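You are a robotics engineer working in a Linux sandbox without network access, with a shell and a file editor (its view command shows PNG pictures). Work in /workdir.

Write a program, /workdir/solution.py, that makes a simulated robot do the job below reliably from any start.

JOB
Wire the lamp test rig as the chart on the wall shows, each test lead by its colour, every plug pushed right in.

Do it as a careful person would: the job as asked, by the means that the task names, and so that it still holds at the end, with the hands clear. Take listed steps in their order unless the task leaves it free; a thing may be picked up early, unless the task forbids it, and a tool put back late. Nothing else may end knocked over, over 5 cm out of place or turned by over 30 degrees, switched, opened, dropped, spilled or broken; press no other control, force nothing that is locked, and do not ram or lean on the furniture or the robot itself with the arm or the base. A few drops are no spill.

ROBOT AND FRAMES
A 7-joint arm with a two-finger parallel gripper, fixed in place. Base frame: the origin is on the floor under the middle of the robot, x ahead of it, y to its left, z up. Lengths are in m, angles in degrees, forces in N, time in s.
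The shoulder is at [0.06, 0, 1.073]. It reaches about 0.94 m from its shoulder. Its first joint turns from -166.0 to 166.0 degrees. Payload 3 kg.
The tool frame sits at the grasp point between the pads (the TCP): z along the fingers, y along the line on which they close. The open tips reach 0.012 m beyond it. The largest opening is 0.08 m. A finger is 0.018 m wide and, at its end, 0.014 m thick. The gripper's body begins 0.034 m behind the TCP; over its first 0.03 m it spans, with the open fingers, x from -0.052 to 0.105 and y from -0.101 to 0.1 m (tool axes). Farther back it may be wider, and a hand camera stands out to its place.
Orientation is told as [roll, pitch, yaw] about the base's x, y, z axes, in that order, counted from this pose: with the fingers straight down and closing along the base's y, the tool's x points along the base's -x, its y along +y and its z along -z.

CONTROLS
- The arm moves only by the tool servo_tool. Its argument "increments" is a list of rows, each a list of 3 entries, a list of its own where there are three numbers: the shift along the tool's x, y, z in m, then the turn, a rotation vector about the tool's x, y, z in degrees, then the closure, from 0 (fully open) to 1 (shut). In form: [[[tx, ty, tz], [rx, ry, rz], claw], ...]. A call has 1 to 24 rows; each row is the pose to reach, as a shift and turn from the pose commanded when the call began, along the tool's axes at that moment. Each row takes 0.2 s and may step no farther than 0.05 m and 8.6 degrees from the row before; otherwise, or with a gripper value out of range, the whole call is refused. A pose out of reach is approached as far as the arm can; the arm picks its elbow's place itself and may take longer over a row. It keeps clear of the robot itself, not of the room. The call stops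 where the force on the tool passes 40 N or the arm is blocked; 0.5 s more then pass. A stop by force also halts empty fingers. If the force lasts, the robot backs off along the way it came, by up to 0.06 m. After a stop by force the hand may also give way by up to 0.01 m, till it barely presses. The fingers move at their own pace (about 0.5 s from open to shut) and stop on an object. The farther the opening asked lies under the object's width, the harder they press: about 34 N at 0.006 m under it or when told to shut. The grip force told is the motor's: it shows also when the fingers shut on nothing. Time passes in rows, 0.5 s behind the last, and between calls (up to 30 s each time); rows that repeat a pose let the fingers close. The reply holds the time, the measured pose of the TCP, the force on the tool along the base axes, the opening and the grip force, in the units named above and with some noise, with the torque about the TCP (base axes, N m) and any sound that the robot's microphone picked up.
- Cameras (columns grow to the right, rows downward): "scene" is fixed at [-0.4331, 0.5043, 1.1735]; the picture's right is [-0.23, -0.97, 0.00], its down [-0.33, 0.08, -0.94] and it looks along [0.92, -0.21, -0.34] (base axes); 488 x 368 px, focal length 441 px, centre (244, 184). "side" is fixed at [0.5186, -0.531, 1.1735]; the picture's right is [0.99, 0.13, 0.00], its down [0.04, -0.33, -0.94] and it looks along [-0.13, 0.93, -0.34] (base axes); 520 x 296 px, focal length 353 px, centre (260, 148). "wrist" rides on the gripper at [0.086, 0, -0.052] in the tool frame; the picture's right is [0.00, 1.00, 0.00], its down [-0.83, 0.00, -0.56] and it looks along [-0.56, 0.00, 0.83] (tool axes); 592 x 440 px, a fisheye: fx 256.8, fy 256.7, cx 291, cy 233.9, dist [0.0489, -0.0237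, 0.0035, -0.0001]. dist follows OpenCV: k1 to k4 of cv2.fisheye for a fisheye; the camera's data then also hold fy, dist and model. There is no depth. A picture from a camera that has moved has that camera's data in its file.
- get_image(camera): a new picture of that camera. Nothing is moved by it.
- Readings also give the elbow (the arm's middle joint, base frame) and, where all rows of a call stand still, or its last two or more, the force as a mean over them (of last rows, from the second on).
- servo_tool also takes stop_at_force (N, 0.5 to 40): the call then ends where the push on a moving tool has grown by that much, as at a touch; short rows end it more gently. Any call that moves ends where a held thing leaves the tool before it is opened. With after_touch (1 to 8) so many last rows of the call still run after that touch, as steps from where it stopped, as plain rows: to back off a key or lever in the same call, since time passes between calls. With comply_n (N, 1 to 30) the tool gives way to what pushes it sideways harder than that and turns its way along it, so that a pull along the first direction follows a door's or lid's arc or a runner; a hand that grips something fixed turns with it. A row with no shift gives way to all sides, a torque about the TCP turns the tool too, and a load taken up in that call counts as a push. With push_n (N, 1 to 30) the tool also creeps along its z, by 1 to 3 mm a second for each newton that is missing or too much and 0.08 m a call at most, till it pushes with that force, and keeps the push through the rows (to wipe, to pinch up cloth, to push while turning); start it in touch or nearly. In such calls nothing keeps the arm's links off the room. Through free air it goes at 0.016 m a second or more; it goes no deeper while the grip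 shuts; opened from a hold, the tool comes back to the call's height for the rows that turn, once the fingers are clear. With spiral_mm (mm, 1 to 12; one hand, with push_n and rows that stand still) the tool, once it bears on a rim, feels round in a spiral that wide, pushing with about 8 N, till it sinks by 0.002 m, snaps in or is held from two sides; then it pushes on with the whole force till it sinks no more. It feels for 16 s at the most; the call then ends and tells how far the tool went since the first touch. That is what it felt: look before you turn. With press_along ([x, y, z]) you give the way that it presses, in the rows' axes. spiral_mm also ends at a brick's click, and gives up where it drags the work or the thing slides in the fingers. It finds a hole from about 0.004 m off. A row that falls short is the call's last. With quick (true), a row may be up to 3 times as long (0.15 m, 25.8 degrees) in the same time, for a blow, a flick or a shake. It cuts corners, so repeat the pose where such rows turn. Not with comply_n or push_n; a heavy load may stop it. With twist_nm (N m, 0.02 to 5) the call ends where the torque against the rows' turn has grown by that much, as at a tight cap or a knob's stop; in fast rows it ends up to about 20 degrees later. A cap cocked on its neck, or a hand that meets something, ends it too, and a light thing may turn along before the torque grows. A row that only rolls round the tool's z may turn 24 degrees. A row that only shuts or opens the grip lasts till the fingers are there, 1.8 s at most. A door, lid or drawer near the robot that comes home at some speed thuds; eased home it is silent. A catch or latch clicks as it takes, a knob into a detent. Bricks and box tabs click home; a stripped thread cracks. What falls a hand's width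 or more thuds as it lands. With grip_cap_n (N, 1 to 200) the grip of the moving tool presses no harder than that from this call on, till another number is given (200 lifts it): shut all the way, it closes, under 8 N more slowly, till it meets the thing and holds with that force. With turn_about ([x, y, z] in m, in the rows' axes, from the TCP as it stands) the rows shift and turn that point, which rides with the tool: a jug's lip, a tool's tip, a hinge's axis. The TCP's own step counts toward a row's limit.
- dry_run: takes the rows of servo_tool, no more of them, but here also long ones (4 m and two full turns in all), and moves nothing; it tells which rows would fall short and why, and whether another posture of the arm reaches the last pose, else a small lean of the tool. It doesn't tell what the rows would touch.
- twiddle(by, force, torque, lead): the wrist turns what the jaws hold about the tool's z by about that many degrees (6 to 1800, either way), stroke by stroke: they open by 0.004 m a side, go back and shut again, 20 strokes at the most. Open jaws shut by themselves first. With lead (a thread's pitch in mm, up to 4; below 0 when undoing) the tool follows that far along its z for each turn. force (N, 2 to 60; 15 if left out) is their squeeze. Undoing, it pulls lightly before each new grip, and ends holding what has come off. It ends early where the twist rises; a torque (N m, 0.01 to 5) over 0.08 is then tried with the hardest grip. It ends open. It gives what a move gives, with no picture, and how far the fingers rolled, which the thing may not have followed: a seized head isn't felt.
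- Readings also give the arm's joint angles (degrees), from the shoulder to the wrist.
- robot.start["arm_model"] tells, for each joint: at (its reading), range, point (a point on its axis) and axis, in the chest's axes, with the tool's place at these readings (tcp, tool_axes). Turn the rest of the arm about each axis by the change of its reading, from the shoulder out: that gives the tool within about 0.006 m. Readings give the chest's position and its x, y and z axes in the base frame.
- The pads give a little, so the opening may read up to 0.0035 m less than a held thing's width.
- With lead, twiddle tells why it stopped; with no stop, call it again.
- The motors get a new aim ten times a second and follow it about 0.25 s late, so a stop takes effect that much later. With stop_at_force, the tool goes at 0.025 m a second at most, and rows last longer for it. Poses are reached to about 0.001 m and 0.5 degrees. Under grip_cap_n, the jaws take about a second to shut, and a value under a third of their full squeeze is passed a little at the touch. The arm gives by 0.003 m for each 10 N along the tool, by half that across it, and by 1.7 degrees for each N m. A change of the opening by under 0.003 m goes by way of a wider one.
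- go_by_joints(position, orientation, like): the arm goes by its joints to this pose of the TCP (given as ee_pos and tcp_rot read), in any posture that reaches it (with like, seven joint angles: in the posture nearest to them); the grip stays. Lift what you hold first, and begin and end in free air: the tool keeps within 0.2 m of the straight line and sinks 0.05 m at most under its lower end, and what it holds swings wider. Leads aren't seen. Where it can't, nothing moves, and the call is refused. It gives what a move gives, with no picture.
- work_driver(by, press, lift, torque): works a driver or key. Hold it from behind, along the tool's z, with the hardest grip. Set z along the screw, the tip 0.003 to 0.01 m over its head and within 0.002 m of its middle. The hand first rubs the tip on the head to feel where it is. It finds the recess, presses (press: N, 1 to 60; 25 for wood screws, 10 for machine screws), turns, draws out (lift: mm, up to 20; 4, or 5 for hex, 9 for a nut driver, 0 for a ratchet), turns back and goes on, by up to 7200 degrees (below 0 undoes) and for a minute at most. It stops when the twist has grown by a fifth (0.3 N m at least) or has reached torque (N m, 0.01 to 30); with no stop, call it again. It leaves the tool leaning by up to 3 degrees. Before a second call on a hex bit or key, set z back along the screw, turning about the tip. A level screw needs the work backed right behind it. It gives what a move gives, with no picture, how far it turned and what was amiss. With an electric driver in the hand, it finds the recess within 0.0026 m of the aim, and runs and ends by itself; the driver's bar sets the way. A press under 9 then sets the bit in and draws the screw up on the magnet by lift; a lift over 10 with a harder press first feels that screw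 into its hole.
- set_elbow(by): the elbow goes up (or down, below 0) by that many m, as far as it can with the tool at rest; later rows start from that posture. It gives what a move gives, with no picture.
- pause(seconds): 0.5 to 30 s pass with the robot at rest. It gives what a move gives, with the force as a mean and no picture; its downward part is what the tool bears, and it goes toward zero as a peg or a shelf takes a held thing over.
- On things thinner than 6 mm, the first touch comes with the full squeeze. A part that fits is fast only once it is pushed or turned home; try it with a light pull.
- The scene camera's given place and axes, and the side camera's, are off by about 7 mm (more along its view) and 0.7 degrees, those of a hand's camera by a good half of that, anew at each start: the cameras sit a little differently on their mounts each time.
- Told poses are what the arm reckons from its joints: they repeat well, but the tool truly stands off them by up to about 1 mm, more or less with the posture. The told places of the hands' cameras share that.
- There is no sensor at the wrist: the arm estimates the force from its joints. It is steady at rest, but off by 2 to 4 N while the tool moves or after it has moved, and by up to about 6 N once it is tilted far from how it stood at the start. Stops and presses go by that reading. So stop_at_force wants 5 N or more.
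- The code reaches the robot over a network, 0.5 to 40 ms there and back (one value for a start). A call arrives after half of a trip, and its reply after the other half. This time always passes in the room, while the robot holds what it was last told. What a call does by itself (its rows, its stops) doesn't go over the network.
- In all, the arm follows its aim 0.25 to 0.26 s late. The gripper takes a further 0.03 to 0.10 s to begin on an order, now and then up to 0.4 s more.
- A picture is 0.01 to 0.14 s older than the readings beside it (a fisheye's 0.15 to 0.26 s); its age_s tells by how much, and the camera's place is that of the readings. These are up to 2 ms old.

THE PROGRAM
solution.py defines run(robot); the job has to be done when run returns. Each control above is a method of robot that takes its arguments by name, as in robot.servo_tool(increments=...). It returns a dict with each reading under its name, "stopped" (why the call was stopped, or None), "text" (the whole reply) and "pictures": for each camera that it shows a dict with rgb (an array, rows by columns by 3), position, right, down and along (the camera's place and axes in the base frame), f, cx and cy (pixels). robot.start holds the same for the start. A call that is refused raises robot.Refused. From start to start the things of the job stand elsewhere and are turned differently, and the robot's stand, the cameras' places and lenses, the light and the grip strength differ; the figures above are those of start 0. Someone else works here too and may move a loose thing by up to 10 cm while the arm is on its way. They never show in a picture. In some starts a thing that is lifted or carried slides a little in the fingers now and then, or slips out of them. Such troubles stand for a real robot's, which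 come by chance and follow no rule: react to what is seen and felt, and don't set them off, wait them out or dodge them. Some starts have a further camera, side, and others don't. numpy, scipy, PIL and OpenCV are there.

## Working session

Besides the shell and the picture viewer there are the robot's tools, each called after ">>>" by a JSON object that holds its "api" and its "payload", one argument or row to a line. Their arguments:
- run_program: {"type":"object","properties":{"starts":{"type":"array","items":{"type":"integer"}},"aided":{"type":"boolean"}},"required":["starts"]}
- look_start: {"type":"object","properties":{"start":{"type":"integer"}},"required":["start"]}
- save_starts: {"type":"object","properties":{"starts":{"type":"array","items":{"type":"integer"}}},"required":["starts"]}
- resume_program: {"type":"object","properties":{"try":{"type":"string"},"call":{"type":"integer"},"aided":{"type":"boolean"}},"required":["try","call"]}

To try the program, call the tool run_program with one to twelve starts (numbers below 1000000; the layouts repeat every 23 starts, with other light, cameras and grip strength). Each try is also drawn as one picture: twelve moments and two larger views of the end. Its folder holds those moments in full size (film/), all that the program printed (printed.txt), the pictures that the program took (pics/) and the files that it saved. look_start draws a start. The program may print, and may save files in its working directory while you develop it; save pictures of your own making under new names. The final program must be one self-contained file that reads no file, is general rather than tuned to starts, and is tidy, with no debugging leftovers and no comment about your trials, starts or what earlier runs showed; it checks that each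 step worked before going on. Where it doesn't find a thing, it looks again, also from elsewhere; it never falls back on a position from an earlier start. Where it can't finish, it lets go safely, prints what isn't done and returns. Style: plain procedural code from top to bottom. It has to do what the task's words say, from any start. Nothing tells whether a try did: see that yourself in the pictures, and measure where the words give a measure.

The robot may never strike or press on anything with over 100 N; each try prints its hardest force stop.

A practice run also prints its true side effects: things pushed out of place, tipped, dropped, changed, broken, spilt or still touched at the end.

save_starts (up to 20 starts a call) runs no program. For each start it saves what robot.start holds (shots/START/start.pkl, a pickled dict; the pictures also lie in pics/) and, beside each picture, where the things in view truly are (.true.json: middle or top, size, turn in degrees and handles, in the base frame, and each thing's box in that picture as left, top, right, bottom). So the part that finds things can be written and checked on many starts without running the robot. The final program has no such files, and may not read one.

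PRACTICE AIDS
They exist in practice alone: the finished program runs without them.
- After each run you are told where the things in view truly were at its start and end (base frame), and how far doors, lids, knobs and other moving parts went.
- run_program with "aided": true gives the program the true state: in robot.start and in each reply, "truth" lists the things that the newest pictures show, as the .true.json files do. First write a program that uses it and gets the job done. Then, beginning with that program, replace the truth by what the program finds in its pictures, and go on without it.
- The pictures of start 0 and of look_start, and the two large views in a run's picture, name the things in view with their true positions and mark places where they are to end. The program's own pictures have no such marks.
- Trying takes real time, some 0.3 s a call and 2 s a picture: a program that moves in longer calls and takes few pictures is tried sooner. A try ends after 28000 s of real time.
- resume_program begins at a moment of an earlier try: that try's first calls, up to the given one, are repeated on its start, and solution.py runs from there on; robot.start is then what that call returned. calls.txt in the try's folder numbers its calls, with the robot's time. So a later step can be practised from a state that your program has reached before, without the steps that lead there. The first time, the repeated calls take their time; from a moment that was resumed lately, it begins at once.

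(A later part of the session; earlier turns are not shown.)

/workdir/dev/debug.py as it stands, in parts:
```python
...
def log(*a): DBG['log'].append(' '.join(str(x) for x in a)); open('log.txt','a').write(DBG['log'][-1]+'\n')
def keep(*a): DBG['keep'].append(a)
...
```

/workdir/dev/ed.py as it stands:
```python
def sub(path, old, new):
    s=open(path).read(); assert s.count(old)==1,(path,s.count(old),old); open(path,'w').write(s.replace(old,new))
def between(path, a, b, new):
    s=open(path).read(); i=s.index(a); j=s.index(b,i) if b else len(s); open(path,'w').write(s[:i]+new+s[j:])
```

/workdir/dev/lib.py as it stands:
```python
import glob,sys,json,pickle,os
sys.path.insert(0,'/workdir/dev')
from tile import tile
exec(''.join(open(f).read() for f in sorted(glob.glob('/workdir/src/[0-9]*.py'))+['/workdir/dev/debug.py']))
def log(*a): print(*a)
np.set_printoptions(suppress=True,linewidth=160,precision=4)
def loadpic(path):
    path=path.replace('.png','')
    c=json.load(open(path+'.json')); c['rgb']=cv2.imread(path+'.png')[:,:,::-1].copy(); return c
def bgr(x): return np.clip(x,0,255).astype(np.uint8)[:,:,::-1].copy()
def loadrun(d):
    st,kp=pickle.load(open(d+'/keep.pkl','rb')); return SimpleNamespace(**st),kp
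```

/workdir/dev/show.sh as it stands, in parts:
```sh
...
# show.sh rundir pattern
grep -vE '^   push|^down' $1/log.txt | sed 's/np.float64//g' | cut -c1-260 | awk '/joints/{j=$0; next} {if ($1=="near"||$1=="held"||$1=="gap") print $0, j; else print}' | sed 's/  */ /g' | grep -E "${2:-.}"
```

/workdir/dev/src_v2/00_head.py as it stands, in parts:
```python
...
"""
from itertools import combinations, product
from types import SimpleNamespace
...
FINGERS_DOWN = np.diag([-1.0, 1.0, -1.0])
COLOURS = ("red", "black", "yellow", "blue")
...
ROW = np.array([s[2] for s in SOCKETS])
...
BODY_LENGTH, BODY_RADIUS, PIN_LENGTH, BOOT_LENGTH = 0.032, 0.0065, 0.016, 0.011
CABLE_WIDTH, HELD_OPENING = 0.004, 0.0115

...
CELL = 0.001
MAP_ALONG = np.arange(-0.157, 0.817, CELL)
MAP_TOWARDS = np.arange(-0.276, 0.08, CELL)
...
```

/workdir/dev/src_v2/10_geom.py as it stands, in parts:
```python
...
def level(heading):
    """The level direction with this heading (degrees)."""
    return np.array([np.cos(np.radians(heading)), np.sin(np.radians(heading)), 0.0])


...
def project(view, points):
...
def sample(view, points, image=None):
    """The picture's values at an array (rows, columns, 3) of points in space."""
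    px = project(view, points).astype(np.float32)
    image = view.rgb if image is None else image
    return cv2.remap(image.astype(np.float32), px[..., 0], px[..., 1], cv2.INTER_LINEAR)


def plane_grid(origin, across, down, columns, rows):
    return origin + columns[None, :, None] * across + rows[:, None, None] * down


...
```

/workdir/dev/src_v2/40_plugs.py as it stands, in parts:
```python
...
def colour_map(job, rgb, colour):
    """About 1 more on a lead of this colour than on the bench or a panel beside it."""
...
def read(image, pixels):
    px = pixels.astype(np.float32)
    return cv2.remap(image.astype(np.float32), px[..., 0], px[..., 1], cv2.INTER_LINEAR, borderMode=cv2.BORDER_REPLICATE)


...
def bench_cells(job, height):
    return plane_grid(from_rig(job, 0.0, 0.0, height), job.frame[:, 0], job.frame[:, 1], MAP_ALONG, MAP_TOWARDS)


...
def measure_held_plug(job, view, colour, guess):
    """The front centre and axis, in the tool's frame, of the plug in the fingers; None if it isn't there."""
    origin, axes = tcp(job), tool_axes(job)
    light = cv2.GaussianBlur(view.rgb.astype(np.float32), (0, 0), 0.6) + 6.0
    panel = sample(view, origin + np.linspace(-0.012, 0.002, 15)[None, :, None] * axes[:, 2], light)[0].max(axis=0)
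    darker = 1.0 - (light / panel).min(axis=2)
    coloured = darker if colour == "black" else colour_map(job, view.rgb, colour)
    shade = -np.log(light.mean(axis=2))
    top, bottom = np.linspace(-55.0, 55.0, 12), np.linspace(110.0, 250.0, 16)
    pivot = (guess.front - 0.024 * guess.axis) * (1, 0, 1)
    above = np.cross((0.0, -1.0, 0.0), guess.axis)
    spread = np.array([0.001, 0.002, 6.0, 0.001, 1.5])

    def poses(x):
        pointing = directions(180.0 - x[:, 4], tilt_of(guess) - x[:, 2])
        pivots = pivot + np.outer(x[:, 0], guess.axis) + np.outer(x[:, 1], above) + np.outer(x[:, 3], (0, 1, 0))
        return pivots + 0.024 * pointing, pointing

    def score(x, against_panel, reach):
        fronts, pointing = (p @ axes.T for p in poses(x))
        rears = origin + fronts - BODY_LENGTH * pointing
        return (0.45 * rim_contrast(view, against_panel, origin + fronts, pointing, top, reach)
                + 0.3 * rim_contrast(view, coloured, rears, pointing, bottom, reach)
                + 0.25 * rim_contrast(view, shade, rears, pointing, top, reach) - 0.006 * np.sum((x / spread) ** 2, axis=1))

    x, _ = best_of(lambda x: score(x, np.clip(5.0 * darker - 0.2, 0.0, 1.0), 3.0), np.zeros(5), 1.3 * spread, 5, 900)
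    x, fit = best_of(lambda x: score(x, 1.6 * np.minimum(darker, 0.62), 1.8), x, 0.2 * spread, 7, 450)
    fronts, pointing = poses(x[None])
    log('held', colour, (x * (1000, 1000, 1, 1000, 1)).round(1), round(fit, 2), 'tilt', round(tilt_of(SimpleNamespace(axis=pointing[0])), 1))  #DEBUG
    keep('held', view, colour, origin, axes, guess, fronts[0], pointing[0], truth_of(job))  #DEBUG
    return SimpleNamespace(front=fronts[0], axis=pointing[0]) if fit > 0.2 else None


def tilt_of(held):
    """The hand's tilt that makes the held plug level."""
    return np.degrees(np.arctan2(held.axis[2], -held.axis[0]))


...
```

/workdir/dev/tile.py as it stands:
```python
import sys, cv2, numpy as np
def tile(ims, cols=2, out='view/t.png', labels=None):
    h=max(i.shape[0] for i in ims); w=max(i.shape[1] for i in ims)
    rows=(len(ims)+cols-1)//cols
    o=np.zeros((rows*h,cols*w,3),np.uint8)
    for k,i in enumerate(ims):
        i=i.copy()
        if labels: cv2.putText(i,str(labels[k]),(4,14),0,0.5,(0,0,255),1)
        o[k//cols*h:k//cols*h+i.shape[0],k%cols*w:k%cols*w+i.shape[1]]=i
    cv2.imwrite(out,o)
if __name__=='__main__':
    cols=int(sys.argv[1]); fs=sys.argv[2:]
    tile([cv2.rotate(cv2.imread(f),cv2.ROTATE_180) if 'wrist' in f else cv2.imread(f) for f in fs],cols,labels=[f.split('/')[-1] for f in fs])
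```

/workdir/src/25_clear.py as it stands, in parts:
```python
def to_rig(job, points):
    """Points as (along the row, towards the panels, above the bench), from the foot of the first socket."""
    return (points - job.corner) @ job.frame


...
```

```bash
cd /workdir && cat dev/heldtest.py; grep -h '^calib' runs/013_*/log.txt runs/014_*/log.txt; for s in 25 26 27 28 29 30 31; do echo $s $(grep '^held' runs/014_start$s/log.txt | sed 's/\[/ /;s/\]/ /' | awk '{printf "%s:%s,%s,%s ", substr($2,1,3),$6,$7,$10}'); done
```

```text
exec(open('dev/lib.py').read())
def heldtest(d,sel=None,cols=4,out='view/t.png',draw=True):
    job,kp=loadrun(d)
    H=[k for k in kp if k[0]=='held']
    ims=[]
    for i,h in enumerate(H):
        if sel is not None and i not in sel: continue
        _,view,colour,origin,axes,guess,front,pointing,truth=h
        job.reading={'ee_pos':origin,'tcp_rot':Rotation.from_matrix(axes@FINGERS_DOWN).as_euler('xyz',degrees=True)}
        print(i,end=' '); r=measure_held_plug(job,view,colour,guess)
        if truth and r:
            t=min([x for x in truth if x['name']==colour+' test plug'],key=lambda x:np.linalg.norm(np.array(x['centre'])-origin))
            print('      err',((origin+axes@(r.front-0.008*r.axis)-t['centre'])@job.frame*1000).round(1),'guess',((origin+axes@(guess.front-0.008*guess.axis)-t['centre'])@job.frame*1000).round(1),t['yaw'])
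        c=project(view,origin+axes@(guess.front-0.016*guess.axis))
        x0,y0=int(c[0])-37,int(c[1])-37; S=4
        b=cv2.resize(bgr(view.rgb*1.4)[y0:y0+75,x0:x0+75],None,fx=S,fy=S,interpolation=cv2.INTER_CUBIC)
        if r:
            A=axes@r.axis; sw=unit(np.cross(A,UP))
            for back,angs in ((0,np.linspace(-55,55,8)),(BODY_LENGTH,np.linspace(0,340,18))):
                P=origin+axes@r.front-back*A+BODY_RADIUS*(np.cos(np.radians(angs))[:,None]*np.cross(sw,A)+np.sin(np.radians(angs))[:,None]*sw)
                for q in project(view,P): cv2.circle(b,(int((q[0]-x0+.5)*S),int((q[1]-y0+.5)*S)),1,(0,255,0),-1)
        ims.append(cv2.rotate(b,cv2.ROTATE_180))
    tile(ims,cols,out)
if __name__=='__main__': heldtest(sys.argv[1],eval(sys.argv[2]) if len(sys.argv)>2 else None)
calib 52 [0.3011 0.5971 0.7877] 44.99 [ 3.3  3.7 -3.2 -4.9  3.8 -3.7] 0.15
calib 53 [0.4768 0.5632 0.7883] 45.06 [ 0.   0.7 -6.8 -4.6 -0.4  3. ] 0.13
calib 53 [0.2651 0.6327 0.7886] 44.99 [ 3.6  1.6 -3.  -3.6  2.4 -3.7] 0.14
calib 55 [0.407  0.5615 0.7886] 44.98 [-0.5  1.  -2.7 -2.7 -5.8  3.4] 0.23
calib 55 [0.3716 0.5976 0.7888] 45.01 [-3.5 -0.8 -2.3  1.7 -1.5 -0.9] 0.18
calib 52 [0.3719 0.739  0.7883] 44.94 [ 0.5  3.2  3.2 -4.8 -1.7 -4.6] 0.18
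calib 54 [0.3023 0.5971 0.7888] 44.94 [-0.3 -2.7  3.  -2.6 -1.2 -1.9] 0.3
calib 54 [0.4064 0.5619 0.7887] 44.99 [  1.9  -1.5   1.8 -11.5   3.4  -1.4] 0.22
calib 54 [0.4425 0.6681 0.7881] 45.02 [-2.2 -0.9  5.6  0.4  9.4  1.1] 0.16
calib 54 [0.3714 0.5975 0.7874] 44.98 [-1.2 -1.3 -1.3 -2.3  9.2  5. ] 0.14
25 red:-1.3,0.,23.4 bla:-1.1,-0.2,23.5 red:-1.2,-0.7,23.6 yel:-0.9,-0.2,32.6 yel:-1.,-0.1,25.6 blu:-0.9,-0.2,24.8 bla:-1.6,-0.8,24.2 yel:-1.3,0.1,24.0 blu:-1.1,0.,24.3
26 bla:0.2,0.1,23.1 yel:-0.2,0.1,26.1 yel:-0.2,0.5,24.7 red:0.3,-0.2,27.6 blu:0.2,0.,24.9 red:0.3,-0.4,24.4 blu:-0.,0.3,24.3 bla:-0.2,0.3,23.9
27 blu:0.1,0.9,24.4 blu:-0.1,0.3,24.6 bla:0.3,-0.5,23.5 bla:0.1,-0.2,23.4 yel:-0.2,0.1,24.0 yel:0.,-0.3,24.0 red:0.,-0.,23.0 red:0.2,0.4,24.7
28 blu:-1.2,-0.,24.0 yel:-1.2,-0.2,29.7 yel:-1.5,-0.1,29.5 yel:-1.2,-0.,29.1 yel:-1.2,-0.1,29.4 yel:-1.1,0.,28.9 yel:-1.3,-0.,29.3 bla:-1.2,-0.2,22.9 blu:-1.6,-0.2,30.3 blu:-1.3,0.2,23.6 bla:-1.1,-0.5,23.9 red:-1.4,-0.2,22.8 yel:-1.2,-0.3,24.1 red:-1.3,-0.1,19.9 yel:-1.1,-0.3,24.0
29 bla:-0.5,0.1,23.4 red:-0.1,0.1,23.9 red:-0.1,0.3,23.0 bla:0.,-0.1,23.4 blu:0.1,-0.3,23.9 blu:-0.6,-1.6,23.6 yel:-0.4,-1.,25.2 yel:0.1,1.4,12.2 yel:-0.1,0.,24.5 yel:-0.1,-0.5,30.3 yel:-0.2,-0.4,29.8 yel:-0.1,-0.7,29.5 yel:-0.6,-0.6,29.6 bla:-0.3,0.2,23.5
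30 bla:-0.3,0.4,23.5 blu:-0.2,0.6,23.1 blu:-0.5,-0.3,24.0 yel:-0.4,0.3,23.6 yel:-0.2,0.,23.9 red:-0.,0.3,23.0 red:-0.2,0.1,23.7 bla:-0.2,0.4,23.6
31 bla:0.1,0.,24.0 blu:0.2,0.1,24.4 bla:0.2,0.1,22.7 blu:0.1,-0.,25.4 yel:0.2,-0.,25.6 yel:-0.5,-5.5,16.8 yel:0.4,-0.9,23.9 red:0.,0.3,24.0 red:-0.5,0.1,20.4 red:0.1,-0.9,24.1
```

```bash
cd /workdir && python3 dev/heldtest.py runs/014_start28 '[0,1,2,7,8,9,12,13]' && cp view/t.png view/a.png; python3 dev/heldtest.py runs/014_start25 '[3,4,7,1]'; cp view/t.png view/b.png;  python3 dev/heldtest.py runs/014_start29 '[7,8,9,12]'; python3 -c "
import cv2,numpy as np
cv2.imwrite('view/t.png',np.vstack([cv2.imread('view/'+x+'.png') for x in 'abt']))"
```

```text
0 held blue [ 1.2  0.6 -1.1 -1.2 -0. ] 0.41 tilt 24.0
      err [1.7 0.2 1. ] guess [ 0.5 -1.   0.7] -45.0
1 held yellow [ 0.6 -0.3 -6.7 -1.2 -0.2] 0.46 tilt 29.7
      err [ 1.2  0.2 -1.9] guess [-0.1 -0.3  0.2] -45.0
2 held yellow [ 0.5 -0.   0.2 -1.5 -0.1] 0.37 tilt 29.5
      err [ 1.1  0.9 -2.3] guess [ 0.8  0.5 -2.4] -45.0
7 held black [-0.3 -0.3  0.2 -1.2 -0.2] 0.56 tilt 22.9
      err [0.5 1.3 0.4] guess [-0.8  1.6  0.7] -45.0
8 held blue [ 1.1 -0.8 -7.4 -1.6 -0.2] 0.42 tilt 30.3
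      err [ 1.7 -0.4 -1.4] guess [ 0.  -1.4  1.4] -45.0
9 held blue [ 1.2  1.1  6.7 -1.3  0.2] 0.32 tilt 23.6
      err [1.8 0.9 1. ] guess [ 2.1 -0.3 -1.9] -49.0
12 held yellow [ 0.3  0.  -1.4 -1.2 -0.3] 0.45 tilt 24.1
      err [1.5 0.1 0.5] guess [ 0.3 -0.1  0.9] -45.0
13 held red [ 1.7  1.   3.  -1.3 -0.1] 0.49 tilt 19.9
      err [ 0.5 -2.1  1.7] guess [-0.8 -3.8 -0.1] -47.0
1 held black [ 0.2  1.  -0.4 -1.1 -0.2] 0.46 tilt 23.5
      err [0.5 1.  0.3] guess [-0.6  0.8 -0.6] -45.0
3 held yellow [ 0.8  0.2 -9.4 -0.9 -0.2] 0.41 tilt 32.6
      err [ 0.6 -0.1 -2.4] guess [-0.3 -0.6  0. ] -45.0
4 held yellow [ 0.6  1.   6.9 -1.  -0.1] 0.37 tilt 25.6
      err [0.9 0.2 0.2] guess [ 0.8 -0.3 -2.7] -44.0
7 held yellow [ 0.5  0.8 -0.9 -1.3  0.1] 0.39 tilt 24.0
      err [0.9 0.4 1.1] guess [-0.4 -0.   0.6] -45.0
7 held yellow [ 0.5  2.1 11.   0.1  1.4] 0.48 tilt 12.2
      err [-0.4 -1.6  5.9] guess [ 0.1 -1.9  0.7] -45.0
8 held yellow [ 0.2  1.6 -1.7 -0.1  0. ] 0.35 tilt 24.5
      err [0.1 0.2 0.3] guess [-0.   0.1 -0.9] -45.0
9 held yellow [ 1.6  0.4 -7.4 -0.1 -0.5] 0.49 tilt 30.3
      err [ 0.1 -1.7 -0.5] guess [-0.1 -3.1  1.2] -46.0
12 held yellow [ 1.  -0.1 -0.1 -0.6 -0.6] 0.48 tilt 29.6
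      err [-0.2  1.5  0.2] guess [-0.6  0.5  0.3] -45.0
```

View /workdir/view/t.png

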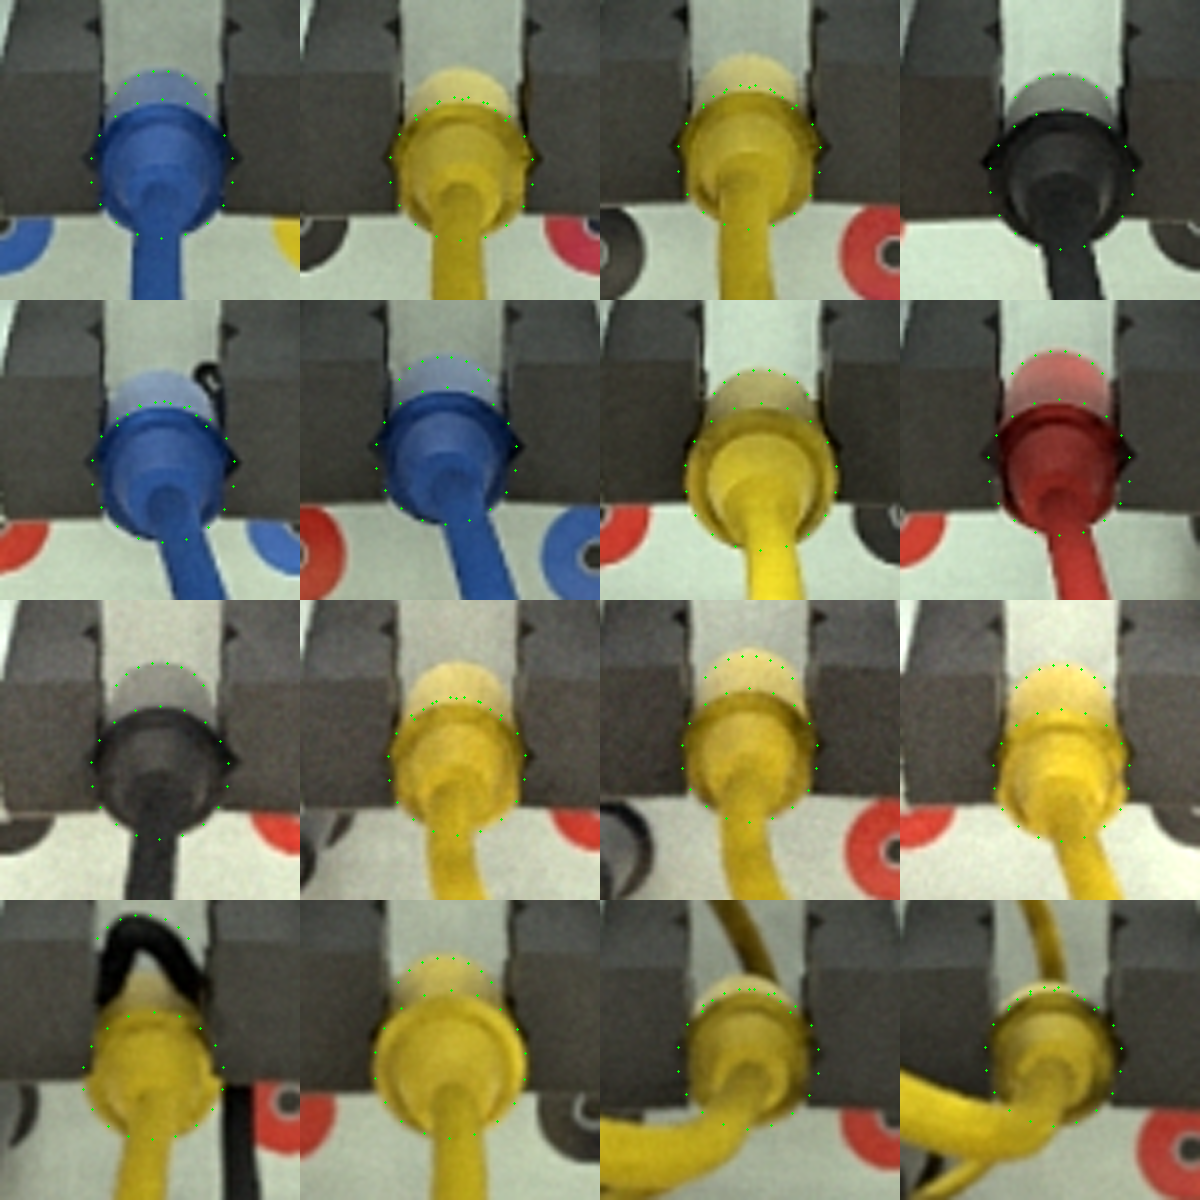

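```bash
cd /workdir && cat > dev/align.py <<'E'
import re,sys
for d in sys.argv[1:]:
    out=[];cur=None
    for l in open(d+'/log.txt'):
        if l.startswith('== next'): name=l.split()[2][:3]
        if l.startswith('held'): cur=[]
        elif l.startswith('   push') and cur is not None: cur.append([float(x) for x in re.findall(r'-?\d+\.?\d*',l)])
        elif l.startswith('outcome') and cur:
            r=[x for x in cur if x[0]<11 and x[1]<9]
            if r: out.append('%s(%.1f,%.1f|%.0f,%.0f)'%(name,*r[0][5:9]))
            cur=None
    print(d[-2:],' '.join(out))
E
python3 dev/align.py runs/013_* runs/014_*
```

```text
t0 bla(-0.2,0.1|2,1) bla(-0.3,0.0|-1,-1) red(-0.3,-0.3|0,-0) yel(-0.3,-1.3|2,-3) blu(-0.4,-0.6|-3,-1) yel(-0.3,-1.0|0,-2) blu(-0.1,-0.3|-2,-1) red(-0.2,-0.0|1,1)
16 blu(0.1,0.3|-0,-0) bla(-0.6,-0.3|-2,-1) blu(-0.3,-0.7|1,2) yel(-0.4,-0.8|-2,-2) yel(-0.4,-0.5|0,-2) bla(-0.4,0.1|-2,4) red(-0.2,-0.5|-3,-1) red(-0.2,-0.1|-1,-3)
24 bla(-0.1,-0.0|1,2) blu(-0.2,-0.6|2,-2) yel(-0.3,-0.5|-0,-0)
25 red(-0.3,-0.1|-0,1) bla(-0.3,-0.3|-2,2) red(-0.4,-0.4|-1,2) yel(-0.4,-1.0|-2,-2) blu(-0.4,0.1|-3,-0) yel(-0.2,-0.4|-2,1) blu(-0.5,-0.8|0,-2)
26 bla(-0.7,-0.1|-2,1) yel(-0.0,-1.2|-0,-3) yel(-0.4,-1.0|-3,-2) red(-0.5,-0.5|-2,-2) blu(-0.1,-0.2|-0,0) red(-0.5,-0.4|-2,0) blu(-0.2,-0.2|1,0) bla(-0.0,-0.0|0,0)
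27 blu(-0.6,-0.5|-2,-2) blu(-0.2,-1.3|-1,-1) bla(-0.5,-0.1|-4,2) bla(-0.3,-0.2|0,4) yel(-0.0,-0.7|-1,0) yel(-0.3,-0.1|-1,3) red(-0.2,-0.5|-1,2) red(-0.5,-0.3|-3,0)
28 blu(-0.2,-0.3|-4,0) bla(-1.0,-0.1|-3,-1) blu(-0.4,-0.5|-2,-0) bla(-0.1,-0.5|-1,-0) red(-0.7,-0.6|-3,-2) yel(-0.2,-0.3|-1,1) red(-0.8,0.0|-2,1) yel(-0.6,-0.0|-2,2)
29 bla(0.0,-0.2|2,-4) red(-0.2,-0.5|2,-1) red(0.0,0.1|-2,0) bla(-0.0,0.0|1,-0) blu(0.0,-0.2|-3,1) blu(0.8,-0.5|1,0) yel(0.0,-0.2|1,-3) yel(0.6,-1.8|0,3) bla(0.2,-0.4|-2,-3)
30 bla(-0.3,-0.5|-1,1) blu(-1.0,-0.2|-0,-2) blu(-0.3,0.1|-4,1) yel(-0.3,0.2|-2,2) yel(-0.7,-0.4|-2,-0) red(-0.5,-0.4|-2,0) red(-0.6,-0.1|-0,0) bla(-0.4,-0.0|-4,-2)
31 bla(-0.0,-0.2|-3,1) blu(-0.3,-0.6|-3,-2) bla(-0.4,0.2|-2,2) blu(0.1,-0.9|-3,-3) yel(-0.2,-0.9|-1,-1) yel(-0.1,-1.3|-3,-1) red(-0.3,0.1|-0,-0) red(-0.5,-0.2|-2,1)
```

```bash
cd /workdir && cp -r src dev/src_v3 && cat > dev/heldall.py <<'E'
exec(open('dev/lib.py').read())
import multiprocessing as mp
def log(*a): pass
def one(d):
    job,kp=loadrun(d); out=[]
    for i,h in enumerate([k for k in kp if k[0]=='held']):
        _,view,colour,origin,axes,guess,front,pointing,truth=h
        job.reading={'ee_pos':origin,'tcp_rot':Rotation.from_matrix(axes@FINGERS_DOWN).as_euler('xyz',degrees=True)}
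        r=measure_held_plug(job,view,colour,guess)
        if r is None: out.append('%d%s:None'%(i,colour[:3])); continue
        e=np.zeros(3)
        if truth:
            t=min([x for x in truth if x['name']==colour+' test plug'],key=lambda x:np.linalg.norm(np.array(x['centre'])-origin))
            e=(origin+axes@(r.front-0.008*r.axis)-t['centre'])@job.frame*1000
        out.append('%d%s:%.0f/%.1f'%(i,colour[:3],tilt_of(r),e[2]))
    return d[-7:]+' '+' '.join(out)
if __name__=='__main__':
    with mp.Pool(4) as p: print('\n'.join(p.map(one,[d for d in sys.argv[1:] if os.path.exists(d+'/keep.pkl')])))
E
nproc; python3 dev/heldall.py runs/013* runs/014*
python3 - <<'E'
exec(open('dev/ed.py').read())
sub('src/40_plugs.py','''    darker = 1.0 - (light / panel).min(axis=2)
    coloured = darker if colour == "black" else colour_map(job, view.rgb, colour)
''','''    darker = 1.0 - (light / panel).min(axis=2)
    unlike = np.maximum(darker, 1.0 - (light / panel).min(axis=2) / (light / panel).max(axis=2))
    coloured = darker if colour == "black" else colour_map(job, view.rgb, colour)
''')
sub('src/40_plugs.py','np.clip(5.0 * darker - 0.2, 0.0, 1.0)','np.clip(5.0 * unlike - 0.2, 0.0, 1.0)')
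sub('src/40_plugs.py','1.6 * np.minimum(darker, 0.62)','2.5 * np.minimum(unlike, 0.4)')
E
echo; python3 dev/heldall.py runs/013* runs/014*
```

```text
2
_start0 0bla:24/0.1 1bla:24/-0.4 2red:25/0.2 3yel:26/-1.0 4blu:26/-0.5 5yel:26/-0.0 6blu:26/-0.1 7red:24/-0.3
start16 0blu:24/0.8 1bla:24/0.3 2blu:25/0.6 3yel:24/-0.4 4yel:25/0.1 5bla:24/1.0 6red:24/-0.0 7red:24/1.1
start25 0red:23/0.9 1bla:23/0.3 2red:24/1.0 3yel:33/-2.4 4yel:26/0.2 5blu:25/0.1 6bla:24/1.4 7yel:24/1.1 8blu:24/-0.3
start26 0bla:23/0.7 1yel:26/0.2 2yel:25/0.7 3red:28/0.8 4blu:25/1.3 5red:24/0.9 6blu:24/1.2 7bla:24/0.7
start27 0blu:24/0.3 1blu:25/-0.0 2bla:23/0.4 3bla:23/-0.1 4yel:24/0.2 5yel:24/0.3 6red:23/0.2 7red:25/0.0
start28 0blu:24/1.0 1yel:30/-1.9 2yel:30/-2.3 3yel:29/-1.8 4yel:29/-1.8 5yel:29/-1.4 6yel:29/-1.8 7bla:23/0.4 8blu:30/-1.4 9blu:24/1.0 10bla:24/0.7 11red:23/0.6 12yel:24/0.5 13red:20/1.7 14yel:24/0.5
start29 0bla:23/0.9 1red:24/1.1 2red:23/1.1 3bla:23/0.4 4blu:24/0.7 5blu:24/1.1 6yel:25/11.9 7yel:12/5.9 8yel:25/0.3 9yel:30/-0.5 10yel:30/-0.1 11yel:30/0.6 12yel:30/0.2 13bla:24/0.5
start30 0bla:24/-0.4 1blu:23/0.7 2blu:24/0.3 3yel:24/-0.2 4yel:24/0.2 5red:23/0.1 6red:24/0.6 7bla:24/-0.1
start31 0bla:24/0.2 1blu:24/-0.7 2bla:23/-0.2 3blu:25/-0.2 4yel:26/-1.3 5yel:17/2.7 6yel:24/-0.6 7red:24/-0.8 8red:20/1.8 9red:24/-0.2

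_start0 0bla:23/0.3 1bla:24/-0.3 2red:24/0.4 3yel:26/-1.0 4blu:26/-0.6 5yel:26/0.1 6blu:25/0.1 7red:24/-0.3
start16 0blu:24/0.8 1bla:24/0.5 2blu:25/0.6 3yel:24/-0.4 4yel:25/0.2 5bla:24/1.0 6red:24/0.0 7red:24/1.2
start25 0red:23/1.0 1bla:23/0.3 2red:23/1.1 3yel:27/-0.1 4yel:25/0.3 5blu:25/0.1 6bla:24/1.4 7yel:24/1.2 8blu:24/-0.2
start26 0bla:23/0.9 1yel:26/0.3 2yel:25/0.7 3red:27/1.0 4blu:25/1.3 5red:24/1.1 6blu:24/1.2 7bla:24/0.7
start27 0blu:24/0.3 1blu:24/0.1 2bla:23/0.4 3bla:23/-0.1 4yel:24/0.2 5yel:24/0.4 6red:22/0.5 7red:25/0.1
start28 0blu:24/1.0 1yel:29/-1.6 2yel:23/0.2 3yel:30/-2.1 4yel:23/0.7 5yel:29/-1.3 6yel:23/0.8 7bla:23/0.5 8blu:29/-1.1 9blu:24/1.0 10bla:24/0.7 11red:22/0.8 12yel:23/0.8 13red:20/1.7 14yel:24/0.5
start29 0bla:23/0.9 1red:24/1.2 2red:23/1.2 3bla:23/0.5 4blu:24/0.7 5blu:24/0.9 6yel:24/12.2 7yel:12/6.0 8yel:24/0.4 9yel:30/-0.4 10yel:30/-0.0 11yel:28/1.3 12yel:29/0.6 13bla:23/0.6
start30 0bla:23/-0.3 1blu:23/0.7 2blu:24/0.4 3yel:24/-0.2 4yel:23/0.6 5red:23/0.3 6red:23/0.7 7bla:24/-0.1
start31 0bla:24/0.2 1blu:24/-0.8 2bla:22/-0.1 3blu:25/-0.2 4yel:26/-1.3 5yel:17/2.7 6yel:24/-0.6 7red:24/-0.6 8red:20/1.9 9red:24/-0.1
```

```bash
cd /workdir && cat > /tmp/p.py <<'E'
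exec(open('dev/lib.py').read())
for d,sel in (('runs/014_start28',[1,8,7]),('runs/014_start25',[3]),('runs/013_start0',[3]),('runs/014_start31',[4])):
  job,kp=loadrun(d)
  H=[k for k in kp if k[0]=='held']
  for i in sel:
    _,view,colour,origin,axes,guess,front,pointing,truth=H[i]
    light = cv2.GaussianBlur(view.rgb.astype(np.float32), (0, 0), 0.6) + 6.0
    panel = sample(view, origin + np.linspace(-0.012, 0.002, 15)[None, :, None] * axes[:, 2], light)[0].max(axis=0)
    c=project(view,origin+axes@(front-0.016*pointing)).astype(int)
    col=light[c[1]:c[1]+36:2,c[0]][::-1]
    print(d[-2:],i,colour,panel.round()); 
    print('  dark ',(100*(1-(col/panel).min(1))).astype(int)); print('  chrom',(100*(1-(col/panel).min(1)/(col/panel).max(1))).astype(int))
E
python3 /tmp/p.py
```

```text
28 1 yellow [149. 146. 117.]
  dark  [18 20 19 20 22 14 16 22 24 32 68 75 77 62 62 61 63 66]
  chrom [18 17 17 18 18  6 17 23 24 31 62 70 70 56 57 56 56 62]
28 8 blue [129. 139. 136.]
  dark  [10 11 10  9  7 10 20 23 24 28 66 73 76 61 60 60 59 60]
  chrom [ 8  8  7  8  6  5 18 21 20 26 57 65 64 53 53 53 52 54]
28 7 black [148. 163. 147.]
  dark  [ 1  1  3  2  4  5  6 22 36 38 40 44 78 82 84 73 73 71]
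  chrom [ 0  1  0  0  0  0  1  1  3  3  4  4  1  6 10 10  8  5]
25 3 yellow [174. 161. 129.]
  dark  [20 19 20 23 21 13 22 26 28 31 49 76 76 63 60 60 60 62]
  chrom [18 17 17 17 15  6 21 24 25 28 44 70 70 59 57 56 57 59]
t0 3 yellow [166. 154. 124.]
  dark  [17 18 19 19 19 18 14 18 27 31 33 34 37 57 76 79 70 65]
  chrom [15 15 15 15 16 15  6 18 28 30 31 31 33 45 65 70 61 58]
31 4 yellow [157. 152. 123.]
  dark  [21 21 22 24 24 25 23 23 35 38 40 48 71 80 79 65 64 62]
  chrom [16 16 16 16 16 16  6 23 36 36 35 41 63 73 71 59 60 58]
```

```bash
cd /workdir && python3 - <<'E'
exec(open('dev/ed.py').read())
sub('src/40_plugs.py','''    panel = sample(view, origin + np.linspace(-0.012, 0.002, 15)[None, :, None] * axes[:, 2], light)[0].max(axis=0)
    darker = 1.0 - (light / panel).min(axis=2)
    unlike = np.maximum(darker, 1.0 - (light / panel).min(axis=2) / (light / panel).max(axis=2))
    coloured = darker if colour == "black" else colour_map(job, view.rgb, colour)
''','''    between_fingers = plane_grid(origin, axes[:, 1], axes[:, 2], np.linspace(-0.003, 0.003, 5), np.linspace(-0.01, -0.004, 7))
    relative = light / np.percentile(sample(view, between_fingers, light), 70, axis=(0, 1))
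    unlike = 1.0 - relative.min(axis=2) / np.maximum(relative.max(axis=2), 1.0)
    coloured = unlike if colour == "black" else colour_map(job, view.rgb, colour)
''')
E
python3 dev/heldall.py runs/013* runs/014*
```

```text
_start0 0bla:23/0.2 1bla:24/-0.3 2red:24/0.3 3yel:24/-0.3 4blu:26/-0.6 5yel:25/0.5 6blu:25/0.1 7red:24/-0.3
start16 0blu:24/0.8 1bla:24/0.4 2blu:25/0.7 3yel:24/-0.3 4yel:24/0.5 5bla:24/1.0 6red:24/0.0 7red:24/1.2
start25 0red:23/1.0 1bla:23/0.3 2red:23/1.0 3yel:25/0.9 4yel:24/0.6 5blu:25/0.3 6bla:24/1.4 7yel:23/1.3 8blu:24/-0.2
start26 0bla:23/0.8 1yel:24/1.0 2yel:24/1.1 3red:27/1.0 4blu:25/1.3 5red:24/1.1 6blu:24/1.2 7bla:24/0.7
start27 0blu:24/0.3 1blu:24/0.1 2bla:23/0.4 3bla:23/-0.1 4yel:24/0.3 5yel:24/0.5 6red:22/0.5 7red:25/0.1
start28 0blu:24/1.2 1yel:23/0.7 2yel:23/0.4 3yel:23/0.8 4yel:23/0.9 5yel:23/1.1 6yel:22/1.0 7bla:23/0.5 8blu:22/1.9 9blu:23/1.2 10bla:24/0.7 11red:22/0.8 12yel:24/0.6 13red:20/1.7 14yel:24/0.5
start29 0bla:23/0.9 1red:24/1.2 2red:23/1.1 3bla:23/0.4 4blu:24/0.7 5blu:24/1.0 6yel:24/12.2 7yel:12/6.0 8yel:24/0.7 9yel:28/0.3 10yel:29/0.3 11yel:29/0.9 12yel:29/0.6 13bla:23/0.5
start30 0bla:23/-0.4 1blu:23/0.7 2blu:24/0.3 3yel:24/-0.2 4yel:23/0.5 5red:23/0.2 6red:24/0.7 7bla:24/-0.1
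start31 0bla:24/0.2 1blu:24/-0.7 2bla:22/-0.1 3blu:25/-0.2 4yel:23/-0.4 5yel:22/0.3 6yel:23/-0.3 7red:24/-0.6 8red:28/3.1 9red:24/-0.2
```

```bash
cd /workdir && cat > src/85_order.py <<'E'
# ---------------------------------------------------------------- the order of work

def cable_curve(ends, length):
    """Roughly how a cable lies between two plugs, each given by its centre and heading."""
    starts = [centre[:2] - (0.5 * BODY_LENGTH + BOOT_LENGTH) * level(heading)[:2] for centre, heading in ends]
    t = np.linspace(0.0, 1.0, 50)[:, None]
    for bulge in np.arange(0.02, 0.3, 0.005):
        handles = [start - bulge * level(heading)[:2] for start, (_, heading) in zip(starts, ends)]
        curve = (1 - t) ** 3 * starts[0] + 3 * t * (1 - t) * ((1 - t) * handles[0] + t * handles[1]) + t ** 3 * starts[1]
        if np.linalg.norm(np.diff(curve, axis=0), axis=1).sum() > length:
            break
    return curve


def tangles_ahead(job, plugs):
    """For each socket: if it is wired next, how many plugs will be under cables when their turn comes, at best."""
    in_socket = job.sockets - 0.5 * BODY_LENGTH * job.frame[:, 1]

    @cache
    def cover(k, colour, loose):
        sockets = job.wiring[colour]
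        ends = [(plugs[s].centre, plugs[s].heading) if s in loose else (in_socket[s], job.heading) for s in sockets]
        curve = cable_curve(ends, max(CABLE_LENGTH, np.ptp(ROW[sockets]) + 0.09))
        if k in sockets:
            curve = curve[30:] if k == sockets[0] else curve[:20]
        body = plugs[k].centre + np.outer((-0.02, 0.0, 0.02), level(plugs[k].heading))
        return np.exp(-(np.linalg.norm(curve[:, None] - body[:, :2], axis=2).min() / 0.025) ** 2)

    @cache
    def least(loose):
        return min((sum(cover(k, c, loose & frozenset(job.wiring[c])) for c in COLOURS) + least(loose - {k})
                    for k in loose), default=0.0)

    return {k: least(frozenset(plugs) - {k}) for k in plugs}


E
python3 - <<'E'
exec(open('dev/ed.py').read())
sub('src/00_head.py','from itertools','from functools import cache\nfrom itertools')
sub('src/00_head.py','CABLE_WIDTH, HELD_OPENING = 0.004, 0.0115','CABLE_LENGTH, CABLE_WIDTH, HELD_OPENING = 0.32, 0.004, 0.0115')
E
cat > dev/curvetest.py <<'E'
exec(open('dev/lib.py').read())
ims=[]
for d,sel in eval(sys.argv[1]):
    job,kp=loadrun(d)
    O=[k for k in kp if k[0]=='over']
    for i in sel:
        _,view,plugged,pairs,mish,truth=O[i]
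        job.plugged=plugged
        im=bgr(sample(view,bench_cells(job,0.005)))
        plugs={k:p for p,k in pairs}
        in_socket = job.sockets - 0.5 * BODY_LENGTH * job.frame[:, 1]
        for c in COLOURS:
            s=job.wiring[c]
            ends = [(plugs[k].centre, plugs[k].heading) if k in plugs else (in_socket[k], job.heading) for k in s]
            cv=cable_curve(ends, max(CABLE_LENGTH, np.ptp(ROW[s]) + 0.09))
            q=(to_rig(job,np.c_[cv,np.full(len(cv),job.bench)])[:,:2]-(MAP_ALONG[0],MAP_TOWARDS[0]))/CELL
            for x in q: cv2.circle(im,(int(x[0]),int(x[1])),1,(0,200,0),-1)
        im=im[::-1].copy()
        T=tangles_ahead(job,plugs)
        for k,p in plugs.items():
            x=(to_rig(job,p.centre)[:2]-(MAP_ALONG[0],MAP_TOWARDS[0]))/CELL
            cv2.putText(im,'%.1f'%T[k],(int(x[0])+8,im.shape[0]-int(x[1])),0,0.6,(255,0,255),2)
        ims.append(cv2.resize(im[50:,30:900],None,fx=0.7,fy=0.7,interpolation=cv2.INTER_AREA))
tile(ims,3)
E
time python3 dev/curvetest.py "[('runs/014_start25',[0,2,5]),('runs/014_start29',[0,3,6]),('runs/014_start30',[0,3,5]),('runs/014_start31',[0,2,5]),('runs/014_start28',[0,4,7])]"
```

```text
real	0m1.829s
user	0m1.881s
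sys	0m0.168s
```

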